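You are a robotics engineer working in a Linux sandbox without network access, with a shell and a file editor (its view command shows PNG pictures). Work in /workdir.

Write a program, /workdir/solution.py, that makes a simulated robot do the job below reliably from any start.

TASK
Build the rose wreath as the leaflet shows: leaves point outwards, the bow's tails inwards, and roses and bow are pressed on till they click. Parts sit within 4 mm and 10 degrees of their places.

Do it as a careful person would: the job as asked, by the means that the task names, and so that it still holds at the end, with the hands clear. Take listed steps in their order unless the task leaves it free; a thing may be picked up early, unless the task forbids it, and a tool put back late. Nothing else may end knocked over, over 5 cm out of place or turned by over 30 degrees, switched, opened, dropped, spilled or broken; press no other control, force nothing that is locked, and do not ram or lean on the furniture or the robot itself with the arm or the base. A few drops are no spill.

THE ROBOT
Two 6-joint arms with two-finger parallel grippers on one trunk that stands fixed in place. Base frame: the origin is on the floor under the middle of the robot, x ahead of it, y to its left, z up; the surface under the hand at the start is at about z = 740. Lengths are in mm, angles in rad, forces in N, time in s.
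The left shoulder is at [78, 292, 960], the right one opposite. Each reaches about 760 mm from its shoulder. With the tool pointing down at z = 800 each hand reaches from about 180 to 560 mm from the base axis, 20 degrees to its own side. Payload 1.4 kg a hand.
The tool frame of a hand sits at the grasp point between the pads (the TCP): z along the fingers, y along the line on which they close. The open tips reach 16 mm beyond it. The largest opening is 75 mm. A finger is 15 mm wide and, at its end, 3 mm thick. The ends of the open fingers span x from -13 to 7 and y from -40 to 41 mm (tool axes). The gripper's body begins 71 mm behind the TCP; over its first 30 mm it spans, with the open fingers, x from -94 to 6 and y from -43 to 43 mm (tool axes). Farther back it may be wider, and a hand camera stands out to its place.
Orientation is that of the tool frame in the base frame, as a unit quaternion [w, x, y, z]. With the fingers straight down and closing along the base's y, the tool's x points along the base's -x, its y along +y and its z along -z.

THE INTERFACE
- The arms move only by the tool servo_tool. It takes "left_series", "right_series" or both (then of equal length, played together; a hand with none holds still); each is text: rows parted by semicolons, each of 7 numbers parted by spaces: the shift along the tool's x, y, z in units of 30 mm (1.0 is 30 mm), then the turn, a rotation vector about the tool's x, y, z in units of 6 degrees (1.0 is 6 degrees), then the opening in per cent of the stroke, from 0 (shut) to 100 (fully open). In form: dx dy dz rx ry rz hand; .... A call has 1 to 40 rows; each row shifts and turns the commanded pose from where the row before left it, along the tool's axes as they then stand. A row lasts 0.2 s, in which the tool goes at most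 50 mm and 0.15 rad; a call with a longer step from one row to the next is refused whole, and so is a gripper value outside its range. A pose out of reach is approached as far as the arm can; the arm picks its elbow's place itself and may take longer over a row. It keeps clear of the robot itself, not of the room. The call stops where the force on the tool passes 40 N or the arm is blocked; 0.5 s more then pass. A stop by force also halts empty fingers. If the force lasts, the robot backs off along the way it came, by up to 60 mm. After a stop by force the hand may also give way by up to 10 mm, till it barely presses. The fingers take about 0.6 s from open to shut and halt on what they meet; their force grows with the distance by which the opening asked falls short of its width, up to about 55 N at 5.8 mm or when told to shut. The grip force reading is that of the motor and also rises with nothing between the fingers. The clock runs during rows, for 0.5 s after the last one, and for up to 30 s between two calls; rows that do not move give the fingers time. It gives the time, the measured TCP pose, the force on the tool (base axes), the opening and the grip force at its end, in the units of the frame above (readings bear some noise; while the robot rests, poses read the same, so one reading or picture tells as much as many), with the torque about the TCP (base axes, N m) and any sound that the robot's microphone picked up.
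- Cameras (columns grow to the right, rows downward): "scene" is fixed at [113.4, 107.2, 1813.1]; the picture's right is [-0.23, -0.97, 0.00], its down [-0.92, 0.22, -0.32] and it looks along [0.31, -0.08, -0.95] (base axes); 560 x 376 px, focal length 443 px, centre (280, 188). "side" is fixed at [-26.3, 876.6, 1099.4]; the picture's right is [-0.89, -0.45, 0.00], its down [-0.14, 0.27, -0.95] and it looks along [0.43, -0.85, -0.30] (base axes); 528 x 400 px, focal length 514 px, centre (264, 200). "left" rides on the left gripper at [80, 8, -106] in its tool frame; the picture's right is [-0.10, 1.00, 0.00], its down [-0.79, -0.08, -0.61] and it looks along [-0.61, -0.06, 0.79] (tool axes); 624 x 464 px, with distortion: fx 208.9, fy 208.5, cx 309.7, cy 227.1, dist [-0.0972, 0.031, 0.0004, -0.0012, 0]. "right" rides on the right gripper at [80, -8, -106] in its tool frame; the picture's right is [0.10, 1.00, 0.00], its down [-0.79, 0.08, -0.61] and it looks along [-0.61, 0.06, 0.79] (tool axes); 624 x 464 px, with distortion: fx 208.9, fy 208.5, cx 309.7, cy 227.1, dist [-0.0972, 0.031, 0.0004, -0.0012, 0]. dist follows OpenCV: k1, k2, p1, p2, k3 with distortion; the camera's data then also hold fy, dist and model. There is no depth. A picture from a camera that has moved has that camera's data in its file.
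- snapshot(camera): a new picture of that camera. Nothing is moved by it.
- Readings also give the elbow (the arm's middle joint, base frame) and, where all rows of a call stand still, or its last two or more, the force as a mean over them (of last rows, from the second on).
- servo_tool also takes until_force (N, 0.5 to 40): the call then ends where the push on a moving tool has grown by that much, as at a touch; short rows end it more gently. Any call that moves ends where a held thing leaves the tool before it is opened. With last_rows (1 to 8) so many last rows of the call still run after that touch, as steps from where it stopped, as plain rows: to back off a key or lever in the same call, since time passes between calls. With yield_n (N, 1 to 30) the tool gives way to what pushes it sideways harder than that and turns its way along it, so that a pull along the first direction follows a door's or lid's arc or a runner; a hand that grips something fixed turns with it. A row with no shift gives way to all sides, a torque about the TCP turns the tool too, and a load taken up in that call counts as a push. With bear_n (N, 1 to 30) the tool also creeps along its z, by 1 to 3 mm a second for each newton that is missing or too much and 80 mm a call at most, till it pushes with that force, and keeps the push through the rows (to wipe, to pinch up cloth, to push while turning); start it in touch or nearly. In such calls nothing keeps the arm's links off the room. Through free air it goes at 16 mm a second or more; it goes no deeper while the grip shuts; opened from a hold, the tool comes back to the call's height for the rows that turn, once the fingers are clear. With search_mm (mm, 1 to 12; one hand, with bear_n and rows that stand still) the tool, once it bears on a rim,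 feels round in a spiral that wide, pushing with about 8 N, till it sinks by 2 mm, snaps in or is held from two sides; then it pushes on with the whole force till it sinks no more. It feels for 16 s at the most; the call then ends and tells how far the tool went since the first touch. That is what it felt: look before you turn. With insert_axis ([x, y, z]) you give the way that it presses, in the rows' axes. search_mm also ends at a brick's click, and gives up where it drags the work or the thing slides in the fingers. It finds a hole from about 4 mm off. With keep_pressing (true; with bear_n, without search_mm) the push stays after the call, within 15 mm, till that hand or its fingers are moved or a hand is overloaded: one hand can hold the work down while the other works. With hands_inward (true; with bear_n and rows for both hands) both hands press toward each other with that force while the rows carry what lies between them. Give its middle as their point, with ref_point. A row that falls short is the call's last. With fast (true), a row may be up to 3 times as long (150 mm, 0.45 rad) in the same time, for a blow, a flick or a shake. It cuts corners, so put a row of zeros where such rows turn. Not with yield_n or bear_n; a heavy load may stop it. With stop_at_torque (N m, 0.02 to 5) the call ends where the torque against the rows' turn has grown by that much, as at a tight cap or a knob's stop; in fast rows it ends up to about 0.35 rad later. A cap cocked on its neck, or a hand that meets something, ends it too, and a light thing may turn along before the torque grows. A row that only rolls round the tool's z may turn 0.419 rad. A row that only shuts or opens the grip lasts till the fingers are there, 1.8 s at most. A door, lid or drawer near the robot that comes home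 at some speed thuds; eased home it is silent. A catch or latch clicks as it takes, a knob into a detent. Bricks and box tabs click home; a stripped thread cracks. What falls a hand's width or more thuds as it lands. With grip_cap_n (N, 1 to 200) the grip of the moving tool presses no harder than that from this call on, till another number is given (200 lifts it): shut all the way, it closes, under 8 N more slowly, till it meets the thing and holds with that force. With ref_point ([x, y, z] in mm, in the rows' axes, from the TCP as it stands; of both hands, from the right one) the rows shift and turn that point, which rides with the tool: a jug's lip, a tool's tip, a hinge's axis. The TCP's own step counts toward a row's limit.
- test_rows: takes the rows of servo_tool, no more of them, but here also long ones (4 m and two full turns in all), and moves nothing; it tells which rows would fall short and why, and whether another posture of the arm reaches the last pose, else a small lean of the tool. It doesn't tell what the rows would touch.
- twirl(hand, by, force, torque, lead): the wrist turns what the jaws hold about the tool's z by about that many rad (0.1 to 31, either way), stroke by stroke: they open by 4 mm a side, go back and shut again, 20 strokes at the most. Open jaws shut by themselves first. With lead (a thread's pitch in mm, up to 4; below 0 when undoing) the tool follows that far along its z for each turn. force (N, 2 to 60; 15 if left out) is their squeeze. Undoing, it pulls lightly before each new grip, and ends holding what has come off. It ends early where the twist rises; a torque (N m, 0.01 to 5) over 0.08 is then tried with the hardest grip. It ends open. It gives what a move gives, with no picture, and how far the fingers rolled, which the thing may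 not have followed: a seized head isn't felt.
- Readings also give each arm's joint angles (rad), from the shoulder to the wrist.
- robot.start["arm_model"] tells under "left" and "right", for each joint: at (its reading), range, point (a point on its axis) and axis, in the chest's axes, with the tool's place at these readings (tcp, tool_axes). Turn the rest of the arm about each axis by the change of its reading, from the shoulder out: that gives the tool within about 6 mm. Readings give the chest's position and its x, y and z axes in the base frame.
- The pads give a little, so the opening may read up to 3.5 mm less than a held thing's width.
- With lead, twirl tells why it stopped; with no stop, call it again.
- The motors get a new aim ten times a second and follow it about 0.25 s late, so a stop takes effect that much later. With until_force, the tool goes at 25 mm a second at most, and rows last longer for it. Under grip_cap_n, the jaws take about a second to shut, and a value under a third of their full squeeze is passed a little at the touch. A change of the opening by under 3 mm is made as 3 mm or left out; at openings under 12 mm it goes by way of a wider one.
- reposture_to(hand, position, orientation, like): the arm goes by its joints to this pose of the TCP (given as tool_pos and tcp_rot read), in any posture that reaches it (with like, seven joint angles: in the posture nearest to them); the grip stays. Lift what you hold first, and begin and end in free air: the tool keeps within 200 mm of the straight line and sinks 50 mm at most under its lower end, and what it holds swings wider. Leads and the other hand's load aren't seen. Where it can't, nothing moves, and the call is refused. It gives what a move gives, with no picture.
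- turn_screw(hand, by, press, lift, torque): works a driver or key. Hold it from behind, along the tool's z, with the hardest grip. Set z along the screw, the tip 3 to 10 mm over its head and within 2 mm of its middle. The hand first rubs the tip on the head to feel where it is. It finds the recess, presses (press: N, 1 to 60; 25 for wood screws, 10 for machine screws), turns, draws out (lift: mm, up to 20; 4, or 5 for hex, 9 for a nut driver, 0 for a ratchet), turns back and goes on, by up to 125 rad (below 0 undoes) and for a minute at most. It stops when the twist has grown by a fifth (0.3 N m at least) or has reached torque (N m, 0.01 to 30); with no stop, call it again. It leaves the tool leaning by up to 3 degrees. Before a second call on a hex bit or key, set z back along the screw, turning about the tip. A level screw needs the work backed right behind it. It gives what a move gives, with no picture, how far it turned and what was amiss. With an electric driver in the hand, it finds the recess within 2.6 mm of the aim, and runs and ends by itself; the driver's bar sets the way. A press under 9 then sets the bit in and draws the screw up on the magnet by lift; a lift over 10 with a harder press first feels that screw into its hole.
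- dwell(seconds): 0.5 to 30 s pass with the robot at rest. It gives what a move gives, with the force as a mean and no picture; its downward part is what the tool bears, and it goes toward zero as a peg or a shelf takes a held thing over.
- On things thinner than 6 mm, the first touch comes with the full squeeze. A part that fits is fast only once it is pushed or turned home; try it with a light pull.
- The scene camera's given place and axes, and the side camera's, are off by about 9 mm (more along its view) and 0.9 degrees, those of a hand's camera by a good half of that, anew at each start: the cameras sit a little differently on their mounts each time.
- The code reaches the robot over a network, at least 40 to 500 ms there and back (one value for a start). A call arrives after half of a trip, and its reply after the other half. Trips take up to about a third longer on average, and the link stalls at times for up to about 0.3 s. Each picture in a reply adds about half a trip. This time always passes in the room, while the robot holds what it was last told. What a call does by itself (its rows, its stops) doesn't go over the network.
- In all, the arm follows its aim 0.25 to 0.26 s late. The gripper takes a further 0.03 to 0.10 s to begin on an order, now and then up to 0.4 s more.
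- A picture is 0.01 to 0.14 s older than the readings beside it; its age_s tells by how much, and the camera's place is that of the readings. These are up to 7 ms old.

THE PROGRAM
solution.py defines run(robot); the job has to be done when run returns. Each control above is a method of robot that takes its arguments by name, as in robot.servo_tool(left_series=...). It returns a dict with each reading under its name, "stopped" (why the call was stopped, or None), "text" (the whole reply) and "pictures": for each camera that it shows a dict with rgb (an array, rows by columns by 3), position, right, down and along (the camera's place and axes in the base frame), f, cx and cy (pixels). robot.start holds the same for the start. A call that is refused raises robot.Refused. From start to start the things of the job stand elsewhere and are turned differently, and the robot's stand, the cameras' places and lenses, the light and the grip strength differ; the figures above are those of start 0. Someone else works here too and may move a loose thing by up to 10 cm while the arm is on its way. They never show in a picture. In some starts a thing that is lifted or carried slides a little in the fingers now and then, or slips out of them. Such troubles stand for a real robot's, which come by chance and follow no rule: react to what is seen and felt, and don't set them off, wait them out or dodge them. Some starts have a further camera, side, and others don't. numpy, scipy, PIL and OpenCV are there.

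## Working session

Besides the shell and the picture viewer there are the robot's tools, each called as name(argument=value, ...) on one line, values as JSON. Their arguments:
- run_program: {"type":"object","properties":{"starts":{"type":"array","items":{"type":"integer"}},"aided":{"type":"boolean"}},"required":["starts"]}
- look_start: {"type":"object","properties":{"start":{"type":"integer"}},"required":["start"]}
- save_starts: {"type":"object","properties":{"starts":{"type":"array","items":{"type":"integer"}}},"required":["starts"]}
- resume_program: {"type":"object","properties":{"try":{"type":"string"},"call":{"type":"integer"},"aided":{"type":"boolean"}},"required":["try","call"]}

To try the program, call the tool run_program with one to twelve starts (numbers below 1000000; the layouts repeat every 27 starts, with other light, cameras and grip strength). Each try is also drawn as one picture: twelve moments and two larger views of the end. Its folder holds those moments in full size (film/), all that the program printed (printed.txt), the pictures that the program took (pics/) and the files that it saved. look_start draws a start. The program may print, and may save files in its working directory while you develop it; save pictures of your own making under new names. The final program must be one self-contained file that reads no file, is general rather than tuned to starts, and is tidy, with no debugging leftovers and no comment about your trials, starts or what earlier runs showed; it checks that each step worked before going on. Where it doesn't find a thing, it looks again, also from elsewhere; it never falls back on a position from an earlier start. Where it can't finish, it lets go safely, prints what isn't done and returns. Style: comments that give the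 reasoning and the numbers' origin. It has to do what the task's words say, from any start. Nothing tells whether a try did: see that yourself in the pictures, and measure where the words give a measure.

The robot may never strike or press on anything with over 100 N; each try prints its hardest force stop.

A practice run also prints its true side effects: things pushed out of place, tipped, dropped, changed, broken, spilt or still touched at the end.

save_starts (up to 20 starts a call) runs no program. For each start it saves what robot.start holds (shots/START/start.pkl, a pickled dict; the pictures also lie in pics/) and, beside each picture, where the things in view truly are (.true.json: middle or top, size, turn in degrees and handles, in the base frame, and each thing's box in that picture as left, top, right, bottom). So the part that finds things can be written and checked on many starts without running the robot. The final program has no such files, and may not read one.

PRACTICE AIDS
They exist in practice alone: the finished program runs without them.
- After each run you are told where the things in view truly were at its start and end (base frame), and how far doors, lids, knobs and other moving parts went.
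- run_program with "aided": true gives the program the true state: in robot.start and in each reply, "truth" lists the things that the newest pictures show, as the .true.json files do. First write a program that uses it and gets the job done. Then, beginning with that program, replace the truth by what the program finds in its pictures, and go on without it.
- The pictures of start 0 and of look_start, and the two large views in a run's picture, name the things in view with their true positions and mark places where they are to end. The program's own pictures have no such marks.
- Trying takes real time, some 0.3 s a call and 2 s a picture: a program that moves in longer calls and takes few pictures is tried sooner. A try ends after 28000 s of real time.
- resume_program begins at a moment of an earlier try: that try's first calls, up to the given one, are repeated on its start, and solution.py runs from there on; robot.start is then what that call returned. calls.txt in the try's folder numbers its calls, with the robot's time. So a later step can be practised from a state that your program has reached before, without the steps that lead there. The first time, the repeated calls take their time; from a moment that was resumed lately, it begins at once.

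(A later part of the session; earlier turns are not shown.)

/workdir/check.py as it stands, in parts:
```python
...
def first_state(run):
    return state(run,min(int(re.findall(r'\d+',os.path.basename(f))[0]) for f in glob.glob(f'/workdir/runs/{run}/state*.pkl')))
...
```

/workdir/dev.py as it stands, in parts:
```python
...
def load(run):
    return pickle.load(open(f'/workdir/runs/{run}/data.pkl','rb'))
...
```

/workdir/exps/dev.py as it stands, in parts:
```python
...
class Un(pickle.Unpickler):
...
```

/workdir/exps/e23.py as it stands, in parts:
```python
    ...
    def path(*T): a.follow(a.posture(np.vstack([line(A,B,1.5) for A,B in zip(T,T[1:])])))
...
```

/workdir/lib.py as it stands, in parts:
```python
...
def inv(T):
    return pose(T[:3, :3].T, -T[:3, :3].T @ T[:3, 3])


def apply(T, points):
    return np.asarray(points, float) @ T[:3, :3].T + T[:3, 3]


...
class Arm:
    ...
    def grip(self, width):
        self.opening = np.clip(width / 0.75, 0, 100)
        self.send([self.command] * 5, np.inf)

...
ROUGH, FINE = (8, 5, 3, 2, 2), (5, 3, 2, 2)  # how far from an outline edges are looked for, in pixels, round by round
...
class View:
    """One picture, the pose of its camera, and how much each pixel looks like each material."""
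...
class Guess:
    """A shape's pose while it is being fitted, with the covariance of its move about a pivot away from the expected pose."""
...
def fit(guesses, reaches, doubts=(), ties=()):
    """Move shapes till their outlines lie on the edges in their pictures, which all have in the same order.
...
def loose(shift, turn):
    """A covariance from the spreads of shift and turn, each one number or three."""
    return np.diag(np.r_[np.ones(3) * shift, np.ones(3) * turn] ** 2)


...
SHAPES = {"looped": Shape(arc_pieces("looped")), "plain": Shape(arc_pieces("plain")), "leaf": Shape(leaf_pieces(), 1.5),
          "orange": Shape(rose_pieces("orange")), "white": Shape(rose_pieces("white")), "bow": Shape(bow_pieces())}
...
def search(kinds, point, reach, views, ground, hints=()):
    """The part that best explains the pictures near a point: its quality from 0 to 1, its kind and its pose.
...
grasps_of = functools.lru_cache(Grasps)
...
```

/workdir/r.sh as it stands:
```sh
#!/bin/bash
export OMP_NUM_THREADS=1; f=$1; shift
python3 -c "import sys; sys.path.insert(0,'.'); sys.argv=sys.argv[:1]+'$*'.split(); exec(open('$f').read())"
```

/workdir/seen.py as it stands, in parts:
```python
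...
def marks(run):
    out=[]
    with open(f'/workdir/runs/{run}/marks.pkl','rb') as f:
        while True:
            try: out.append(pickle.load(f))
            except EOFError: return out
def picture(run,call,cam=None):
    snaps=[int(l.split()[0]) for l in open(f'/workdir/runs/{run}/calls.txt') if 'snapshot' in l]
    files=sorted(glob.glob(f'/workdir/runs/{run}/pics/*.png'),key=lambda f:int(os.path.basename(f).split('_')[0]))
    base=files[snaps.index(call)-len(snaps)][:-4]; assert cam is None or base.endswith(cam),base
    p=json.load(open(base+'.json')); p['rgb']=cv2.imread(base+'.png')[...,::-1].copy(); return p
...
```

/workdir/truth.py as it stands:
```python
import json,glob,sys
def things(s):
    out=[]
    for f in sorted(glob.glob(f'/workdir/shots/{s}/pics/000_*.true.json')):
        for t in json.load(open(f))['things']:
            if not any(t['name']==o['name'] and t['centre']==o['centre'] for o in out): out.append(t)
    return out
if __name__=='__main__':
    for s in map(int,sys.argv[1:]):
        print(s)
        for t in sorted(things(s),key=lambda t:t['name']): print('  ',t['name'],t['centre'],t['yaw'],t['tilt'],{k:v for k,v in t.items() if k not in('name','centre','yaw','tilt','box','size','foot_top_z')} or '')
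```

```bash
cd /workdir && for s in 204 1014 1041 1068 1095 1122; do echo == $s; grep -E "PLAN|before|miss |at grip|width|held|SETBACK|!!" runs/066_start$s/log.txt | cut -c1-190; done
```

```text
== 204
  53 PLAN 5.4 right grip 0 cost 0.6 lean 34 [ 212.1 -139.1  741.6] tilt 33 [([209.0, -139.0, 742.0], -178.0, 34)]
  56     before [-0.1  0.5  0.8] [184.] [202.] 0.90
  68     miss [-1.4 -1.5 -0.7] [1.4 0.  0.7]
  69     at grip: part in tool [-23.7   1.4  -1.8] force [4.1 0.9 3.3] tool [ 211.7 -140.2  762.5]
  71     width 35.4 37.2
  73     held 0 [-1.3  0.2  0.2 -1.7  0.5  2.4] [156.] [187.]
  89 PLAN 5.4 right grip 0 cost 0.6 lean 33 [ 209.4 -139.1  740.9] tilt 34 [([206.0, -139.0, 742.0], -174.0, 34)]
  93     before [0.9 0.5 0.6] [183.] [203.] 0.88
  95     miss [ 0.6 -0.8 -0.7] [-0.6  0.   0.7]
  96     at grip: part in tool [-25.5   0.9  -2.2] force [ 1.6 -1.2  3.4] tool [ 208.1 -139.4  762.4]
  98     width 35.1 37.2
 100     held 0 [-2.8 -0.4  0.1 -2.2  2.4  2. ] [131.] [185.]
 113 PLAN 7.4 right grip 1 cost 2.1 lean 23 [ 204.4 -139.4  739.3] tilt 38 [([201.0, -139.0, 740.0], -172.0, 38)]
 116     before [-0.4 -0.3  0.8] [191.] [210.] 0.86
 118     miss [-0.3 -1.   0.2] [ 0.3  0.  -0.2]
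 119     at grip: part in tool [ 0.2  1.  12.8] force [ 0.6 -0.3  1.8] tool [ 228.6 -136.9  761.7]
 121     width 6.1 6.9
 123     held 0 [-0.6  1.4  2.1  0.7  3.5 -2.8] [187.] [194.]
 136 PLAN 7.0 right grip 1 cost 1.8 lean 20 [ 203.2 -138.4  739.1] tilt 40 [([200.0, -138.0, 739.0], -177.0, 39)]
 140     before [-0.5  0.6  0.9] [192.] [215.] 0.89
 143     miss [-0.3 -0.7  1. ] [ 0.2  0.  -1. ]
 144     at grip: part in tool [ 0.1  1.  10. ] force [-0.1 -0.8 -2.2] tool [ 225.7 -137.7  759.9]
 146     width 5.8 6.9
 148     held 0 [-1.   0.2  1.   0.3  1.7 -0.4] [185.] [194.]
== 1014
  75 PLAN 5.4 right grip 0 cost 0.6 lean 34 [ 212.5 -138.   741. ] tilt 34 [([209.0, -138.0, 742.0], -178.0, 34)]
  78     before [-1.1 -0.4  0.1] [185.] [202.] 0.90
  81     miss [-0.2 -0.7 -0.5] [0.2 0.  0.5]
  82     at grip: part in tool [-25.1   0.7  -1.9] force [ 0.8 -0.3  1.7] tool [ 209.6 -139.2  762. ]
  83   !! ['heard: thud']
  84     width 0.0 37.2
  86 SETBACK the leaf was not gripped well
  95 SETBACK the leaf is not where it was
== 1041
  71 PLAN 5.4 right grip 0 cost 0.6 lean 34 [ 211.7 -138.9  741.3] tilt 33 [([209.0, -139.0, 742.0], -178.0, 34)]
  74     before [-0.   0.8  0.5] [198.] [216.] 0.90
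  76     miss [-1.3  0.3 -0.4] [ 1.3 -0.   0.4]
  77     at grip: part in tool [-23.8  -0.6  -1.9] force [ 0.4 -0.5  1.7] tool [ 211.2 -137.6  761.9]
  78   !! ['heard: thud']
  79     width 0.0 37.2
  81 SETBACK the leaf was not gripped well
  91 SETBACK the leaf is not where it was
== 1068
  54 PLAN 5.4 right grip 0 cost 0.6 lean 34 [ 212.4 -139.8  741.6] tilt 33 [([209.0, -139.0, 742.0], -178.0, 34)]
  57     before [-0.5 -0.1  0.6] [184.] [203.] 0.91
  60     miss [-1.1 -0.6 -0.8] [1.1 0.  0.8]
  61     at grip: part in tool [-24.    0.6  -1.7] force [ 2.4 -0.7  3.3] tool [ 211.3 -140.7  762.7]
  62   !! ['heard: thud, thud']
  63     width 0.0 37.2
  65 SETBACK the leaf was not gripped well
  78 SETBACK the leaf is not where it was
== 1095
  76 PLAN 6.2 right grip 0 cost 0.6 lean 35 [ 212.8 -138.4  740.6] tilt 33 [([209.0, -139.0, 742.0], -178.0, 34)]
  79     before [0.4 1.2 0.6] [185.] [203.] 0.90
  89     miss [ 1.  -0.8 -0.8] [-1.   0.   0.8]
  90     at grip: part in tool [-26.4   1.   -1.8] force [ 0.4 -3.9  9.7] tool [ 210.8 -138.2  763.1]
  92     width 0.0 37.2
  95 SETBACK the leaf was not gripped well
 104 SETBACK the leaf is not where it was
== 1122
  53 PLAN 5.4 right grip 0 cost 0.6 lean 34 [ 212.8 -138.1  741.7] tilt 33 [([209.0, -139.0, 742.0], -178.0, 34)]
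  56     before [-1.1  0.2  0.4] [187.] [204.] 0.91
  68     miss [-0.2 -1.6 -1.1] [0.2 0.  1.1]
  69     at grip: part in tool [-24.7   1.8  -1.7] force [-0.8 -4.7  8.9] tool [ 210.7 -139.8  763. ]
  70   !! ['stopped in row 1 (right hand): the force on the tool passed its limit at 40 N (the readings are from after the stop); the commanded pose is now the measured one']
  71   !! ['heard: thud, thud']
  72 SETBACK the leaf was not gripped well
  83 SETBACK the leaf is not where it was
```

```bash
cd /workdir && cat > tmp/picks.py <<'EOF'
import glob,re,collections
import numpy as np
st=collections.defaultdict(list)
for f in sorted(glob.glob('/workdir/runs/0*/log.txt')):
    run=f.split('/')[-2]
    if not '056'<=run<'066': continue
    L=open(f).read().split('\n'); kind=tilt=None
    for i,l in enumerate(L):
        m=re.search(r'FETCH (\w+) .* tilt (\d+)',l)
        if m: kind,tilt=m[1],int(m[2])
        m=re.search(r'plan (\S+) (\w+) grip (\d+) cost (\S+) lean (\d+) room (\S+)',l)
        if m:
            res=None; mv=None; w=None
            for k in L[i+1:i+40]:
                if 'width' in k and w is None: w=k.split()[2]
                h=re.search(r'held \d+ \[([^\]]*)\]',k)
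                if h and mv is None: mv=np.linalg.norm([float(x) for x in h[1].split()][:3])
                if 'BRING' in k: res='ok'; break
                if 'SETBACK' in k: res='bad' if 'gripped' in k else 'slip' if ('slipped' in k or 'left the' in k) else None; break
            if res: st[('rose' if kind in('orange','white') else 'arc' if kind in('plain','looped') else kind,int(m[3]) if kind=='leaf' or int(m[3])<2 else 2,float(m[4]))].append((res,run,l.split()[0],w,mv,m[5],tilt))
for k in sorted(st):
    v=st[k]; bad=[x for x in v if x[0]=='bad']; mv=[x[4] for x in v if x[4] is not None]
    if len(v)>=4 or bad: print(k,len(v),'bad',len(bad),'slip',sum(x[0]=='slip' for x in v),'move p50/p90',np.percentile(mv,[50,90]).round(1) if mv else '',[(x[1][:3]+x[1][9:],x[2],x[3],x[5]) for x in bad][:4])
EOF
python3 tmp/picks.py; python3 seen.py 066_start1014 80 78-85 4
```

```text
('arc', 0, 0.2) 266 bad 1 slip 2 move p50/p90 [0.9 1.6] [('064157', '172', None, '5')]
('arc', 0, 0.6) 38 bad 1 slip 0 move p50/p90 [0.9 2. ] [('05993', '240', '51.3', '37')]
('arc', 1, 0.6) 5 bad 0 slip 0 move p50/p90 [1.4 2.4] []
('arc', 1, 0.8) 13 bad 1 slip 1 move p50/p90 [1.1 2.3] [('063132', '373', '34.2', '2')]
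('arc', 1, 1.1) 30 bad 1 slip 0 move p50/p90 [1.2 1.6] [('05989', '160', '50.8', '7')]
('arc', 2, 0.6) 16 bad 0 slip 0 move p50/p90 [2.  2.9] []
('arc', 2, 0.8) 10 bad 0 slip 1 move p50/p90 [1.6 2.3] []
('arc', 2, 1.1) 24 bad 2 slip 0 move p50/p90 [0.8 2.9] [('06088', '214', '51.2', '37'), ('063147', '114', '54.0', '45')]
('arc', 2, 1.2) 18 bad 0 slip 0 move p50/p90 [1.2 2.6] []
('arc', 2, 1.6) 45 bad 0 slip 0 move p50/p90 [1.  2.3] []
('arc', 2, 3.2) 1 bad 1 slip 0 move p50/p90  [('064175', '280', None, '42')]
('arc', 2, 3.6) 9 bad 0 slip 0 move p50/p90 [2.3 3.9] []
('bow', 0, 0.5) 70 bad 0 slip 0 move p50/p90 [1.1 1.9] []
('bow', 0, 0.8) 19 bad 0 slip 0 move p50/p90 [1.2 5.8] []
('bow', 1, 0.0) 37 bad 0 slip 0 move p50/p90 [1.4 2.1] []
('bow', 1, 0.6) 34 bad 0 slip 0 move p50/p90 [0.8 2. ] []
('bow', 1, 2.2) 5 bad 0 slip 0 move p50/p90 [1.2 1.6] []
('bow', 1, 2.6) 7 bad 0 slip 0 move p50/p90 [1.2 2.4] []
('leaf', 0, 0.0) 92 bad 1 slip 0 move p50/p90 [0.9 1.5] [('05982', '614', '36.0', '13')]
('leaf', 0, 0.1) 163 bad 0 slip 0 move p50/p90 [0.6 1.3] []
('leaf', 0, 0.2) 416 bad 3 slip 1 move p50/p90 [0.8 1.5] [('05743', '818', '1.5', '44'), ('05850', '537', '4.0', '20'), ('063132', '852', '50.5', '27')]
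('leaf', 0, 0.6) 62 bad 5 slip 1 move p50/p90 [0.8 1.8] [('05742', '619', '0.0', '41'), ('05744', '416', '36.2', '27'), ('062120', '80', '27.6', '12'), ('062125', '559', '50.6', '41')]
('leaf', 0, 1.4) 6 bad 0 slip 0 move p50/p90 [1.2 2. ] []
('leaf', 0, 1.8) 6 bad 2 slip 0 move p50/p90 [1.4 2.3] [('05728', '630', '0.0', '3'), ('05985', '704', '0.9', '47')]
('leaf', 0, 2.2) 10 bad 1 slip 0 move p50/p90 [2.8 4. ] [('05834', '635', '54.5', '42')]
('leaf', 0, 2.3) 10 bad 0 slip 0 move p50/p90 [2.9 4.6] []
('leaf', 0, 2.6) 17 bad 6 slip 0 move p50/p90 [2.3 3.8] [('0564', '624', '2.4', '11'), ('05731', '675', '0.0', '12'), ('06086', '755', '2.7', '12'), ('06096', '445', '35.9', '41')]
('leaf', 0, 4.2) 3 bad 1 slip 0 move p50/p90 [3.3 3.9] [('06086', '492', '0.0', '20')]
('leaf', 0, 4.3) 1 bad 1 slip 0 move p50/p90  [('063141', '675', '2.4', '41')]
('leaf', 0, 4.6) 3 bad 2 slip 0 move p50/p90 [3.1 3.1] [('063142', '641', '2.0', '27'), ('063143', '611', '5.9', '20')]
('leaf', 1, 1.6) 5 bad 1 slip 0 move p50/p90 [1.9 3.8] [('05982', '648', '0.0', '34')]
('leaf', 1, 2.1) 19 bad 1 slip 0 move p50/p90 [1.2 2.3] [('06096', '514', '0.0', '41')]
('leaf', 3, 2.0) 14 bad 0 slip 0 move p50/p90 [2.9 4.2] []
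('leaf', 3, 5.8) 3 bad 1 slip 0 move p50/p90 [1.  2.5] [('05985', '892', '0.5', '58')]
('leaf', 4, 2.0) 47 bad 1 slip 0 move p50/p90 [2.4 4. ] [('064159', '400', None, '40')]
('leaf', 4, 2.2) 6 bad 0 slip 0 move p50/p90 [2.5 3.9] []
('rose', 0, 0.0) 720 bad 0 slip 0 move p50/p90 [0.9 1.8] []
('rose', 0, 0.1) 22 bad 0 slip 0 move p50/p90 [1.1 2.2] []
('rose', 0, 0.2) 42 bad 0 slip 0 move p50/p90 [0.9 2.1] []
('rose', 0, 0.6) 14 bad 0 slip 0 move p50/p90 [1.  1.6] []
('rose', 1, 1.1) 16 bad 2 slip 0 move p50/p90 [3.8 5.2] [('060102', '827', '34.7', '45'), ('063139', '1294', '34.3', '52')]
('rose', 1, 5.4) 2 bad 2 slip 0 move p50/p90  [('062120', '1018', '34.8', '59'), ('062120', '1035', '36.3', '59')]
```

View /workdir/tmp/seen.png

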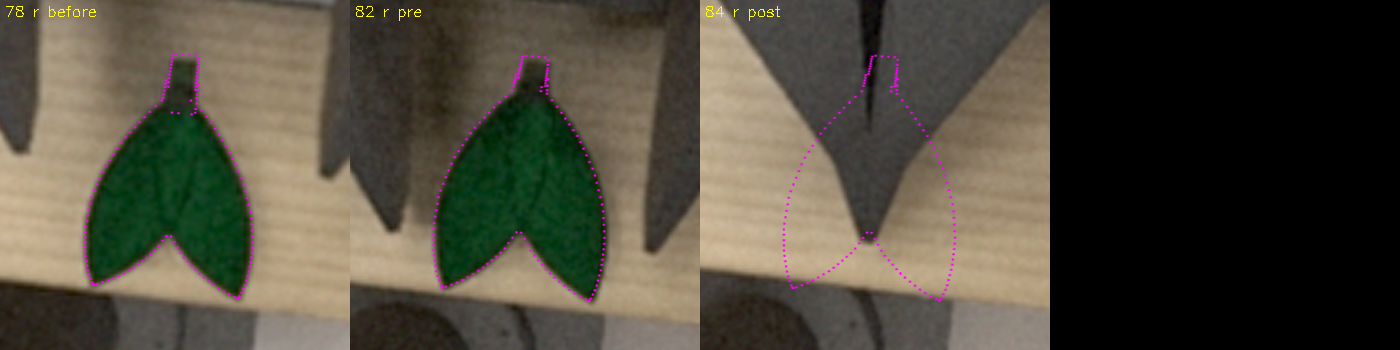

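```bash
cd /workdir && cat > tmp/picks2.py <<'EOF'
from check import *
import collections
G=grasps_of('leaf'); rows=[]
for f in sorted(glob.glob('/workdir/runs/0*/log.txt')):
    run=f.split('/')[-2]
    if not '060'<=run<'066': continue
    L=open(f).read().split('\n'); kind=None
    states=sorted(int(re.findall(r'\d+',os.path.basename(x))[0]) for x in glob.glob(f'/workdir/runs/{run}/state*.pkl'))
    for i,l in enumerate(L):
        m=re.search(r'FETCH (\w+) .* tilt (\d+)',l)
        if m: kind,tilt=m[1],int(m[2])
        m=re.search(r'plan (\S+) (\w+) grip (\d+) cost (\S+) lean (\d+) room (\S+)',l)
        if m and kind=='leaf' and m[3]=='0' and float(m[4])>0.15:
            res=w=None
            for k in L[i+1:i+40]:
                if 'width' in k and w is None: w=float(k.split()[2])
                if 'BRING' in k: res='ok'; break
                if 'SETBACK' in k: res='bad' if 'gripped' in k else None; break
            if not res or w is None: continue
            n=int(k.split()[0])
            if n not in states: continue
            try: b=Un(__import__('gzip').open(f'/workdir/runs/{run}/state{n}.pkl','rb')).load()
            except Exception as e: continue
            g=b.bench.arms[m[2]=='right'].grasp
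            if g is None or g>=len(G.costs) or G.grip[g]!=0 or abs(G.costs[g]-float(m[4]))>0.06: continue
            H=G.held[g]; d=H[:3,2]; ang=np.degrees(np.arctan2(d[0],-d[2])); depth=(inv(H.astype(float))@[24,0,17.3,1])[2]
            rows.append((round(depth),bool(G.skewed[g]),int(ang//15*15),res,w,run))
st=collections.defaultdict(list)
for r in rows: st[r[:3]].append(r)
for k in sorted(st):
    v=st[k]; ws=[x[4] for x in v if x[3]=='ok']; print(k,len(v),'bad',[(x[4],x[5]) for x in v if x[3]=='bad'],'w min/med',(min(ws),np.median(ws)) if ws else '')
EOF
time ./r.sh tmp/picks2.py 2>&1 | sed 's/np.float64//g'
```

```text
(8, True, -15) 1 bad [] w min/med (36.5, (36.5))
(8, True, 30) 2 bad [] w min/med (36.1, (36.25))
(11, False, -15) 5 bad [] w min/med (36.0, (36.2))
(11, False, 0) 132 bad [] w min/med (36.0, (36.25))
(11, False, 15) 26 bad [] w min/med (36.1, (36.3))
(11, False, 30) 50 bad [(50.5, '063_start132')] w min/med (36.0, (36.2))
(11, False, 45) 9 bad [] w min/med (36.1, (36.2))
(11, False, 60) 3 bad [] w min/med (36.1, (36.2))
(11, False, 75) 1 bad [] w min/med (36.1, (36.1))
(11, True, 0) 3 bad [] w min/med (36.5, (36.5))
(11, True, 15) 1 bad [] w min/med (36.1, (36.1))
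(11, True, 30) 4 bad [] w min/med (35.2, (35.5))
(11, True, 45) 1 bad [(0.0, '060_start86')] w min/med 
(11, True, 75) 6 bad [(2.4, '063_start141')] w min/med (35.5, (35.6))
(13, False, -15) 5 bad [(50.6, '062_start125')] w min/med (36.1, (36.2))
(13, False, 0) 11 bad [] w min/med (36.0, (36.1))
(13, False, 15) 3 bad [] w min/med (36.1, (36.3))
(13, False, 30) 6 bad [(27.6, '062_start120'), (0.0, '063_start148')] w min/med (36.0, (36.150000000000006))
(13, False, 45) 2 bad [] w min/med (36.0, (36.05))
(13, False, 60) 5 bad [] w min/med (35.9, (36.3))
(13, False, 75) 4 bad [] w min/med (35.9, (36.0))
(13, True, -15) 3 bad [] w min/med (35.1, (36.5))
(13, True, 0) 3 bad [(0.0, '063_start143')] w min/med (36.3, (36.4))
(13, True, 30) 4 bad [(2.7, '060_start86')] w min/med (35.1, (35.7))
(13, True, 45) 1 bad [(5.9, '063_start143')] w min/med 
(13, True, 60) 1 bad [(2.0, '063_start142')] w min/med 
(13, True, 75) 6 bad [(35.9, '060_start96'), (52.8, '060_start96')] w min/med (34.8, (35.7))
real	0m1.852s
user	0m1.559s
sys	0m0.120s
```

```bash
cd /workdir && cat > tmp/pre.py <<'EOF'
from check import *
np.set_printoptions(precision=1,suppress=True)
for run in sys.argv[1:]:
    b=first_state(run); arm=b.bench.arms[1]
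    for l in marks(run):
        if l['tag'] in('pre','before','post'):
            v=View(picture(run,l['call'],l['cam']),l['T'],l['wood'],l['board']); v.hidden=cv2.imdecode(l['hidden'],0); k,T=l['items'][0]
            tool=l['T']@inv(arm.eye); out=[]
            for s in (1.5,5):
                g=Guess(SHAPES[k],T,loose(s,0.01*s),[v]); fit([g],ROUGH+(2,2)); c=np.array([24,0,17.3])
                out+=[(apply(g.T,c)-apply(T,c))@tool[:3,:3],round(g.share,2)]
            print(run[-5:],l['call'],l['tag'],*out,apply(inv(tool)@g.T,c))
EOF
./r.sh tmp/pre.py 066_start204 066_start1014 066_start1041 066_start1068 066_start1095 066_start1122
```

```text
rt204 56 before [ 0.3 -0.  -0.5] 0.91 [ 0.9 -0.1 -1.5] 0.91 [ 2.6  2.6 47. ]
rt204 69 pre [ 1.2 -0.1 -0.8] 0.89 [ 1.9 -0.2 -1.8] 0.9 [ 3.6  1.3 11.7]
rt204 71 post [1.  0.1 1.1] 0.65 [1.3 0.2 0.6] 0.76 [ 2.8  0.2 14.2]
rt204 93 before [ 0.2 -0.  -0.5] 0.91 [ 0.7 -0.1 -1.3] 0.91 [ 0.7  0.9 45.3]
rt204 96 pre [ 0.9  0.5 -0.9] 0.88 [ 1.7  0.4 -2. ] 0.89 [ 1.4  1.3 11.3]
rt204 98 post [ 1.9 -0.1  1.6] 0.58 [2.1 0.2 2.3] 0.79 [ 1.6  0.2 15.9]
rt204 116 before [ 0.2 -0.1 -0.5] 0.92 [ 0.6 -0.1 -1.3] 0.92 [28.3  0.8 58.6]
rt204 119 pre [ 0.9  0.2 -1.1] 0.91 [ 1.3  0.1 -1.9] 0.92 [28.6  1.2 22.9]
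rt204 121 post [ 0.2  1.6 -1.1] 0.72 [ 2.   1.6 -3.6] 0.96 [29.3  1.6 21.2]
rt204 140 before [ 0.3 -0.1 -0.6] 0.91 [ 0.6 -0.2 -1.5] 0.92 [28.   1.2 56.4]
rt204 144 pre [ 0.5 -0.1 -1.2] 0.87 [ 0.8 -0.2 -1.9] 0.88 [28.  1. 20.]
rt204 146 post [ 1.2  0.3 -0.8] 0.94 [ 1.6  0.2 -1.5] 0.96 [28.9  0.3 20.5]
t1014 78 before [ 0.1 -0.  -0. ] 0.92 [ 0.1 -0.  -0.1] 0.92 [-0.5  0.9 49.3]
t1014 82 pre [ 0.4 -0.6 -0.5] 0.92 [ 0.7 -0.6 -0.9] 0.93 [ 0.8  0.2 12.5]
t1014 84 post [-0.  0. -0.] 0.0 [-0.  0. -0.] 0.0 [ 0.3 -0.  13.4]
t1041 74 before [ 0.1  0.  -0.3] 0.92 [ 0.4 -0.  -0.7] 0.91 [ 1.3  0.8 50. ]
t1041 77 pre [ 0.5 -0.4 -0.8] 0.92 [ 0.8 -0.4 -1.2] 0.92 [ 2.4 -1.  12.2]
t1041 79 post [-0. -0. -0.] 0.0 [-0. -0. -0.] 0.0 [ 1.4 -0.1 13.3]
t1068 57 before [ 0.2 -0.  -0.3] 0.91 [ 0.6 -0.  -0.9] 0.91 [ 1.9  1.2 48.2]
t1068 61 pre [ 0.9 -0.1 -0.9] 0.92 [ 1.4 -0.2 -1.6] 0.93 [ 2.6  0.4 12.2]
t1068 63 post [-0.  0. -0.] 0.0 [-0.  0. -0.] 0.0 [ 1.1 -0.  13.7]
t1095 79 before [ 0.2  0.  -0.4] 0.92 [ 0.7 -0.1 -1.3] 0.92 [ 0.3  2.2 46.9]
t1095 90 pre [ 0.4 -0.3 -0.9] 0.92 [ 1.  -0.4 -1.6] 0.91 [-0.3  0.6 12.1]
t1095 92 post [-0. -0. -0.] 0.0 [-0. -0. -0.] 0.0 [-1.  -0.  13.6]
t1122 56 before [ 0.2 -0.  -0.2] 0.92 [ 0.5 -0.  -0.7] 0.92 [ 2.4  1.3 49.7]
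t1122 69 pre [ 0.7 -0.3 -0.7] 0.91 [ 1.1 -0.3 -1.2] 0.92 [ 1.7  1.6 12.5]
```

```bash
cd /workdir && python3 final.py && cmp solution.py tmp/final_065.py && echo same && wc -l solution.py && cat src/g_grasps.py
```

```text
2837 lines, longest 130
same
2836 solution.py
# ---------------------------------------------------------------- grasps

APPROACH = 38.0  # the straight run along the fingers before a grasp and after a release
AWKWARD = 1.5  # the cost from which a grasp holds a part poorly


def grips(kind):
    """Pairs of faces that the fingers can close on: middle, direction, width, cost, and whether the part can be fitted so."""
    across = [rot_z(angle)[:, 0] for angle in np.arange(0, 180, 15) * DEG]
    if kind in ROSES:  # by the flower or the socket
        return [([0, 0, 20], [1, 0, 0], 44, 0, True), ([0, 0, 4], [1, 0, 0], 26, 0.8, False)]
    if kind == "leaf":  # across both blades, by the collar, by the tab or by one blade
        blades = [([25, 12 * side, 18], unit(np.array([-0.25, -0.2 * side, 1])), 3, 2, False) for side in (-1, 1)]
        return [([24, 0, 17.3], [0, 1, 0], 37.2, 0, True), ([0, 0, 0], [0, 1, 0], 6.9, 1.5, False),
                ([0, 0, -4], [1, 0, 0], 3, 2, False), *blades]
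    if kind == "bow":  # by the knot, across both loops or by the socket
        socket = [([0, 0, 4], way, 26, 1.5, False) for way in across[::2]]
        return [([0, 0, 20], [1, 0, 0], 19, 0.2, True), ([0, 0, 18], [0, 1, 0], 62.6, 0, True), *socket]
    body = [([*polar(RING_MID, angle), 9.5], rot_z(angle * DEG)[:, 0], 34.6, abs(angle) / 30, True)
            for angle in (0, -15, 15, -29, 29)]
    return body + [([*polar(RING_MID, angle), 18.5], way, 5.7, 2.5, False) for angle in PEGS[kind] for way in across]


class Grasps:
    """All the ways to hold one kind of part, as tool poses in the part's frame."""

    DEPTHS = {5: 0.0, 8: 0.05, 11: 0.25, 13: 0.6}  # the tool's z at the contact, and the cost of so little overlap
    # For a part that is hard to reach, a grasp may be askew, or to one side so that one finger passes it closely.
    # The part then lines up as the fingers close.  The numbers are a turn in degrees and a shift along the tool's y.
    SKEWS = [(0 * UP, 0)] + [(rot_y(way) @ [angle, 0, 0], 0) for angle in (12, 24) for way in np.arange(0, 360, 60) * DEG] + \
            [(np.array([angle, 0, 0]), aside) for angle in (-24, -12, 0, 12, 24) for aside in (-4, 4)]

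    def __init__(self, kind):
        self.points = thin(SHAPES[kind].surface, 2.5 if kind != "leaf" else 1.5).astype(np.float32)
        # A rose is the same at every turn about its axis.
        self.turns = np.array([pose(rot_z(angle * DEG)) for angle in range(0, 360, 15 if kind in ROSES else 360)])
        rounds = np.array([rot_y(angle) @ rot_z(flip) for angle in np.arange(0, 360, 7.5) * DEG for flip in (0, np.pi)])
        columns = []
        for grip, (middle, way, width, cost, fits) in enumerate(grips(kind)):
            frame = Rotation.align_vectors([way], [[0, 1, 0]])[0].as_matrix()
            for depth, shallow in self.DEPTHS.items():
                straight = stack(frame @ rounds, middle) @ pose(None, [0, 0, -depth])
                for skew, aside in self.SKEWS[:1 if cost > 2 else 13 if kind in ROSES else None]:
                    angle = np.linalg.norm(skew)
                    turns = frame @ rounds @ rot(skew * DEG) if aside else frame @ rot(skew * DEG) @ rounds
                    tools = stack(turns, middle) @ pose(None, [0, aside, -depth])
                    numbers = width, cost + shallow + angle / 6 + 0.3 * abs(aside), fits and angle < 15, grip, aside
                    columns.append((*np.float32([tools, straight]), *(np.full(len(rounds), x) for x in numbers)))
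        self.tools, self.held, self.widths, self.costs, self.fits, self.grip, self.aside = map(np.concatenate, zip(*columns))
        # From above, a rose's petals hide its socket from the hand's camera, and so its tilt.
        self.blind = (kind in ROSES) * 0.7 * ramp(unit(spread_out(self.held, np.array([[80, 0, -106]]))[:, 0])[:, 2], 0.75, 0.95)
        self.needs, self.skewed = np.full(len(self.tools), -1.0), (self.tools != self.held).any((1, 2))

    def spans(self, tools, beside):
        """How far the part reaches towards either finger; endless if it meets the body."""
        local = (self.points - tools[:, None, :3, 3]) @ tools[:, :3, :3]
        x, y, z = np.moveaxis(local, -1, 0)
        between_fingers = (z < 16 + beside) & (x < 7 + beside) & (x > finger_back(z) - beside)
        return np.where(z.min(1) < -55, np.inf, [np.where(between_fingers, side * y, -75).max(1) for side in (-1, 1)])

    def opening(self, chosen):
        """The opening that each grasp needs; endless where the fingers would close on something else, or slip over an edge."""
        unknown = np.unique(chosen[self.needs[chosen] < 0])
        for some in batches(unknown, 200):
            wide = 2 * self.spans(self.tools[some], 3.0).max(0)
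            sound = (2 * self.spans(self.held[some], 0.5).max(0) < self.widths[some] + 4) & (wide < 67)
            sound &= ~self.skewed[some] | (self.spans(self.tools[some], -2.0).sum(0) > 0.88 * self.widths[some] - 2.5)
            self.needs[some] = np.where(sound, np.minimum(wide + 14 - 2 * np.abs(self.aside[some]), 75), np.inf)
        return self.needs[chosen]


grasps_of = functools.lru_cache(Grasps)


def leaning(arm, point, angles):
    """Turns of a tool at a point, from how far it points outwards and sideways and how it is rolled."""
    out, side, roll = angles.T
    azimuth = np.arctan2(*(point[:2] - arm.kin.foot)[::-1])
    R = Rotation.from_euler("ZYX", np.c_[azimuth + 0 * out, -out, side]) * Rotation.from_rotvec(np.outer(roll, UP))
    return R.as_matrix() @ TOOL_DOWN


def effort(arm, T, width, least):
    """What it costs an arm to work at each tool pose; endless if a joint has less room than the least."""
    costs = np.full(len(T), np.inf)
    lowest_tip = T[:, 2, 3] + 16 * T[:, 2, 2] - np.abs(T[:, 2, 1]) * (width / 2 + 3)
    above = np.flatnonzero((T[:, 2, 2] < -0.5) & (lowest_tip > TABLE - 3))
    for likely in batches(above, 20000) if len(above) else ():
        room = np.minimum(arm.room(T[likely]), arm.room(T[likely] @ pose(None, [0, 0, -APPROACH])))
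        # The joints' jitter grows as the arm nears a stop or stretches out.
        cramped = 5 * np.maximum(0.2 - room, 0) + 22 * np.maximum(0.08 - room, 0)
        costs[likely] = np.where(room > least, cramped + 2 * (1 + T[likely, 2, 2]), np.inf)
    return costs


def hindrance(T, opening, width, heights, give):
    """What the things around add to that, when the hand comes in along its fingers and shuts them; give cuts the margins."""
    back = [T @ pose(None, [0, 0, -APPROACH * share]) for share in (0.3, 0.65, 1)]
    good = np.isfinite(opening)
    for poses, widths in ((T, opening), (T, width), *((poses, opening) for poses in back)):
        good[good] = heights.free(poses[good], widths[good], -give, -1.5 * give)
    roomy = good.copy()
    roomy[good] = heights.free(T[good], opening[good], 4, 1.5) & heights.free(back[0][good], opening[good], 4, 3)
    return np.where(good, 0.8 * ~roomy, np.inf)


def takes(arm, grasps, P, chosen, tools, heights, least=-0.04, extra=None, give=0.0):
    """For each pose of a part and each chosen grasp: the least cost over the part's turns, and the tool pose that has it.

    Where an extra cost for each pair is given, only the cheapest pair of all is sure to be worked out."""
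    T = P[:, None, None].astype(np.float32) @ (grasps.turns @ tools[:, None]).astype(np.float32)
    shape, T = T.shape[:3], T.reshape(-1, 4, 4)
    numbers = np.broadcast_to(chosen[:, None], shape).ravel()
    bounds = effort(arm, T, grasps.widths[numbers], least) + (0 if extra is None else np.repeat(extra.ravel(), shape[2]))
    order, costs = np.argsort(bounds)[:np.isfinite(bounds).sum()], np.full(len(T), np.inf)
    for begin in range(0, len(order), 500):
        some = order[begin:begin + 500]
        if extra is not None and costs.min() <= bounds[some[0]]:
            break
        # A part never lies in the fingers quite as planned, which is what the margins were for.
        costs[some] = bounds[some] + hindrance(T[some], grasps.opening(numbers[some]), grasps.widths[numbers[some]],
                                               heights, give + 2 * bool(arm.load))
    best = costs.reshape(shape).argmin(2) + shape[2] * np.arange(shape[0] * shape[1]).reshape(shape[:2])
    return costs[best], T[best].astype(float)


def plain_grasp(arms, part, heights):
    """The best grasp that holds a part well, as the tool's pose, its opening and its width; None if there is no room for one."""
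    grasps = grasps_of(part.kind)
    chosen = np.flatnonzero(grasps.costs < AWKWARD)
    options = [takes(arm, grasps, part.T[None], chosen, grasps.tools[chosen], heights, 0.05) for arm in arms]
    costs, T = (np.hstack(column)[0] for column in zip(*options))
    chosen = np.tile(chosen, len(arms))
    best = [(costs + grasps.costs[chosen]).argmin()]
    return (T[best], grasps.needs[chosen[best]], grasps.widths[chosen[best]]) if np.isfinite(costs.min()) else None


def varied(tools, costs, count):
    """The cheapest of each bunch of grasps that point alike."""
    order, cell = np.argsort(costs)[:np.isfinite(costs).sum()], 0.15
    while len(order) > count:
        features = np.c_[tools[order, :3, 2] / cell, tools[order, :3, 0] / 1.2, tools[order, :3, 3] / (150 * cell)]
        order, cell = order[np.sort(np.unique(features.round(), axis=0, return_index=True)[1])], cell * 1.3
        if cell > 1:
            break
    return order[:count]


class Planner:
    """Works out the next move for one loose part: to a seat, or to a spot from which it can be brought there."""

    DETOUR = 3.0  # the cost of putting a part down and taking it up again

    def __init__(self, arms, part, seats, direct, heights, reserved, spots):
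        """seats holds, for each way to fit the part, the poses that it goes through; direct tells whether it is due.

        reserved is heights with the wreath's place filled, and spots are places to put it down, each with a cost."""
        self.arms, self.part, self.seats, self.direct = arms, part, seats, direct
        self.heights, self.reserved, self.spots, self.grasps = heights, reserved, spots, grasps_of(part.kind)
        self.easiest = np.inf  # the least cost of a grasp that the plan found room for

    def seating(self, arm, chosen, tools):
        """For each seat and grasp, the cost of fitting the part so, and the tool's pose."""
        give = 1.5 * (self.part.setbacks >= 1)  # a seat between other parts may leave little room
        least = 0.03 if arm.load else 0.12
        costs, T = takes(arm, self.grasps, np.concatenate(self.seats), chosen, tools, self.heights, least, give=give)
        costs += 4 * np.maximum(0.3 - arm.room(T), 0)  # this is the finest work
        costs, T = (each.reshape(self.seats.shape[:2] + each.shape[1:]) for each in (costs, T))
        return np.where(self.grasps.fits[chosen], costs.mean(1) + self.grasps.blind[chosen], np.inf), T[:, -1]

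    def plain(self, R, margin=0.52):
        """The grasps that a bare top allows, when the part lies on it with this turn, and that cost little more than the best."""
        grasps, bare = self.grasps, Heights()
        T = resting(self.part.shape, R[None], np.array([[500.0, 0]]), bare) @ grasps.tools
        chosen = np.flatnonzero((grasps.costs < 1.3) & (T[:, 2, 2] < -0.6))
        chosen = chosen[np.isfinite(hindrance(T[chosen], grasps.opening(chosen), grasps.widths[chosen], bare, 0))]
        return chosen[grasps.costs[chosen] < grasps.costs[chosen].min(initial=1.3) + margin]

    def onward(self, P, spots, plain):
        """What it will cost to go on from each pose, perhaps by way of others among them; spots are the costs of lying there."""
        grasps, taking, ends = self.grasps, [np.full((len(P), 1), np.inf)], [[np.inf]]
        for arm in self.arms if len(plain) else ():
            rest = self.seating(arm, plain, grasps.held[plain])[0].min(0)
            some = varied(grasps.tools[plain], np.minimum(rest, 9) + grasps.costs[plain], 36)
            chosen = plain[some]
            taking.append(takes(arm, grasps, P, chosen, grasps.tools[chosen], self.heights, 0.05)[0] + grasps.costs[chosen])
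            ends.append(rest[some])
        taking, ends = np.hstack(taking), np.concatenate(ends)
        for _ in range(3):
            costs = (taking + ends).min(1)
            ends = np.minimum(ends, self.DETOUR + (taking + (costs + spots)[:, None]).min(0, initial=np.inf))
        # Where no plain grasp leads on, nearer and more upright is better; a leaf is righted best if it points away.
        distance = np.linalg.norm(P[:, :2, 3] - self.seats[:, -1, :2, 3].mean(0), axis=1)
        guessed = 3 * self.DETOUR + distance / 100 + (1 - P[:, 2, 2]) * (4 - 3 * P[:, 0, 0])
        return np.where(np.isfinite(costs), costs, guessed) + spots

    def releases(self):
        """Poses in which the part may be let go, and what each costs; it may lean, as long as it falls the right way."""
        kind, poses, costs = self.part.kind, [], []
        # A part that lies the wrong way up may have to be turned in two goes, or first be brought nearer as it is.
        most = 0 if self.part.T[2, 2] > 0.7 else 90 if self.part.T[2, 2] > -0.7 else 180
        tilts = RESTS[kind][:1] + [tilt for tilt in RESTS[kind] if 45 < np.hypot(*tilt) <= most]
        for tilt in tilts:
            rest, yaws = rot(np.r_[tilt, 0] * DEG), np.arange(0, 360, 30 if any(tilt) or kind not in ROSES else 360) * DEG
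            R = np.tile([rot_z(yaw) for yaw in yaws], (len(self.spots), 1, 1))
            spots = np.repeat(self.spots, len(yaws), 0)
            P = resting(self.part.shape, R @ rest, spots[:, :2], self.heights)
            under = self.reserved.under(spread_out(P, self.part.shape.sparse), 8)
            flat = (np.ptp(under, axis=1) < 1) & (under[:, 0] < BOARD_TOP + 1)
            R, spots, onward = R[flat], spots[flat], self.onward(P[flat], spots[flat, 2], self.plain(rest))
            leans = np.vstack([0 * UP, circle(18, 0, 4)])
            if kind == "leaf" and len(tilts) > 1 and tilt == tilts[0]:
                # It easily falls on its side, but over its tips only from 68 degrees on.
                leans = np.vstack([0 * UP, circle(18, 0, 8), [0, -34, 0], [0, 34, 0], [0, 50, 0]])
            if kind in ROSES and tilt == RESTS[kind][1]:  # from about 100 degrees on it would roll on to its head
                leans = np.vstack([leans, [0, 26, 0]])
            for lean in leans * DEG:
                poses.append(resting(self.part.shape, R @ rot(lean) @ rest, spots[:, :2], self.heights))
                costs.append(self.DETOUR + onward + 4 * np.linalg.norm(lean) + 4 * (rest[2, 2] < 0))
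        return pose(None, 1.5 * UP) @ np.concatenate(poses), np.concatenate(costs)

    def deliver(self, arm, chosen, tools, spent):
        """The cheapest end for any of some grasps: its cost, the grasp's place in the list, the tool's pose and the seat."""
        best = (np.inf, None, None, None)
        if self.direct:
            costs, T = self.seating(arm, chosen, tools)
            seat, i = np.unravel_index((costs + spent).argmin(), costs.shape)
            best = (costs[seat, i] + spent[i], i, T[seat, i], seat)
        if best[0] > spent.min() + self.DETOUR + 0.5 and len(self.releases[1]):
            (P, later), some, least = self.releases, varied(tools, spent, 36), -0.03 if arm.load else 0.03
            costs, T = takes(arm, self.grasps, P, chosen[some], tools[some], self.heights, least, later[:, None] + spent[some])
            spot, i = np.unravel_index(costs.argmin(), costs.shape)
            best = min(best, (costs[spot, i], some[i], T[spot, i], None), key=lambda each: each[0])
        return best

    def plan(self):
        """The arm, the grasp and the tool's pose at the part for the cheapest whole move; awkward grasps come last."""
        grasps, best = self.grasps, (np.inf, None, None, None)
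        fixed = slotted(self.part.shape, self.part.T)
        for low, high in ((0, 0.7), (0.7, 2.4), (2.4, 9)):
            if best[0] < low + self.DETOUR + 1:
                break
            chosen, options = np.flatnonzero((grasps.costs >= low) & (grasps.costs < high) & ~(grasps.skewed & fixed)), []
            for arm in self.arms:
                (costs,), (T,) = takes(arm, grasps, self.part.T[None], chosen, grasps.tools[chosen], self.heights)
                failed = np.array([(arm.side, grip) in self.part.failed for grip in grasps.grip[chosen]])
                spent = costs + grasps.costs[chosen] + 1.5 * failed
                spent += 20 * fixed * np.maximum(0.22 - arm.room(T), 0)  # setting it upright in its slot takes reach to spare
                good = varied(grasps.tools[chosen], spent, 250)
                options += [(spent[good].min(), arm, chosen[good], spent[good], T[good])] if len(good) else []
                self.easiest = grasps.costs[chosen[good]].min(initial=self.easiest)
            for least, arm, numbers, spent, T in sorted(options, key=lambda option: option[0]):
                if least < best[0]:
                    cost, i, _, _ = self.deliver(arm, numbers, grasps.held[numbers], spent)
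                    best = (cost, arm, numbers[i], T[i]) if cost < best[0] else best
        self.cost = best[0]  #DEV
        return best[1:]

    # ---- pushing

    def outlooks(self, moves):
        """What it will cost to take the part up after each of some moves along the table."""
        part, grasps, heights = self.part, self.grasps, self.heights
        rest = rot_z(heading_of(part.T)) @ rot(np.r_[RESTS[part.kind][0], 0] * DEG)
        ends = spread_out(moves, part.middle[None])[:, 0]
        P = resting(part.shape, moves[:, :3, :3] @ rest, ends[:, :2], heights)
        # Where no plain grasp will do, it is the better the less the arm has to stretch; it must not be pushed out of reach.
        stretch = cdist(np.vstack([part.middle, ends])[:, :2], [arm.kin.foot for arm in self.arms]).min(1)
        costs = np.where(stretch[1:] < max(stretch[0], 640), 3 + np.maximum(stretch[1:] - 450, 0) / 20, np.inf)
        uneven = np.ptp(heights.under(spread_out(P, part.shape.sparse)), axis=1) > 1
        plain = self.plain(rest, 1.3)
        plain = plain[varied(grasps.tools[plain], grasps.costs[plain], 120)]
        for arm in self.arms:
            taking = takes(arm, grasps, P, plain, grasps.tools[plain], heights, 0.02)[0] + grasps.costs[plain]
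            costs = np.minimum(costs, taking.min(1) + 1.5 * uneven)
        # It must not run into anything higher than what it rests on.
        points = apply(part.T, part.shape.sparse)
        level = np.maximum(heights.under(points), np.quantile(heights.under(points), 0.8))
        costs = costs + 15 * (heights.under(spread_out(moves, points)) > level + 2).mean(1)
        # Within 50 mm of the table's edge, it must move away from that.
        edge = Heights(0 * heights.top, heights.table).room(np.vstack([part.middle, ends]), 0)
        return np.where(edge[1:] > min(edge[0] + 4, 50), costs, np.inf)

    def strokes(self):
        """Ways to push the part with a fingertip: where it starts, its move, and the part's own move in part and in full."""
        part, points = self.part, apply(self.part.T, self.grasps.points)
        spots = part.middle + at_height(grid(*[np.arange(-2.7, 2.7, 0.06) * part.shape.size] * 2), 0)
        spots[:, 2] = self.heights.under(spots, 6) + 1.5
        gaps = np.where(points[:, 2] > spots[:, 2:] + 1.5, cdist(spots[:, :2], points[:, :2]), np.inf)
        ring = np.abs(gaps.min(1) - 10) < 1.2  # the shut tips are 14 by 6 mm
        spots, touched = spots[ring], points[gaps[ring].argmin(1)]
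        some = np.unique((spots / (0.25 * part.shape.size)).round(), axis=0, return_index=True)[1]
        for spot, point, skew in ((spots[i], touched[i], skew) for i in some for skew in (-0.55, 0, 0.55)):
            way, turn, moves = rot_z(skew) @ unit((point - spot) * [1, 1, 0]), 0, [np.eye(4)]
            if way @ part.T[:3, 2] > 0 and abs(part.T[2, 1]) > 0.7:  # on its side, it is to topple back, not over
                continue
            # The touched point goes with the finger, and the part swings round it as a dragged thing does, till it slips off.
            for run in range(5, 61, 5):
                lever = rot_z(turn) @ ((point - part.middle) * [1, 1, 0])
                turn += 5 * np.cross(lever, way)[2] / (lever @ lever + 1.2 * part.shape.size ** 2)
                moves.append(nudge(np.eye(4), np.r_[run * way, turn * UP], point))
                slips = abs(turn - skew) > 0.95
                if run > 10 and (slips or run in (30, 60)):
                    start = point - 10 * way
                    yield np.r_[start[:2], spot[2]], (run + 5) * way, moves[len(moves) * 2 // 3], moves[-1]
                if slips:
                    break

    def push(self):
        """The best push with shut fingers at a part that is hard to take: its cost, the arm, the tool's pose and its move."""
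        part, best = self.part, (np.inf, None, None, None)
        whole, alone = (heights.including([(part.shape, part.T)]) for heights in (self.heights, Heights()))
        strokes = list(self.strokes())
        if not strokes:
            return best
        starts, moves, *stages = (np.array(column) for column in zip(*strokes))
        outlooks = np.mean([self.outlooks(stage) for stage in stages], 0)
        bottom = apply(part.T, part.shape.sparse)[:, 2].min()
        for arm in self.arms:
            R = leaning(arm, part.middle, grid(np.linspace(-0.2, 1.03, 8), [-0.4, 0, 0.4], np.arange(-1.6, 1.7, 0.4)))
            # The lowest corner of the fingers' end is to be at the start's height.
            T = stack(R, starts[:, None] - 16 * R[:, :, 2] + np.outer(np.abs(R[:, 2, :2]) @ [7, 3], UP)).reshape(-1, 4, 4)
            ways, costs = np.repeat(moves, len(R), 0), np.repeat(outlooks, len(R)) + effort(arm, T, 0, -0.02)
            for some in batches(np.argsort(costs), 500):
                if costs[some[0]] >= best[0]:
                    break
                totals = costs[some] + hindrance(T[some], np.zeros(len(some)), np.zeros(len(some)), whole, 0)
                tips = spread_out(stack(np.eye(3), 8 * unit(ways[some])) @ T[some], TIPS)
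                touch = np.where(tips[..., 2] < alone.under(tips), tips[..., 2], 0).max(1) - bottom
                totals += np.where(touch > 0, touch / part.shape.size * 4, np.inf)  # a push high up tips a part over
                for share in (0.35, 0.7, 1):
                    later = stack(np.eye(3), share * ways[some]) @ T[some]
                    totals[~self.heights.free(later, 0) | (arm.room(later) < -0.02)] = np.inf
                if totals.min() < best[0]:
                    best = totals.min(), arm, T[some[totals.argmin()]], ways[some[totals.argmin()]]
        return best
```

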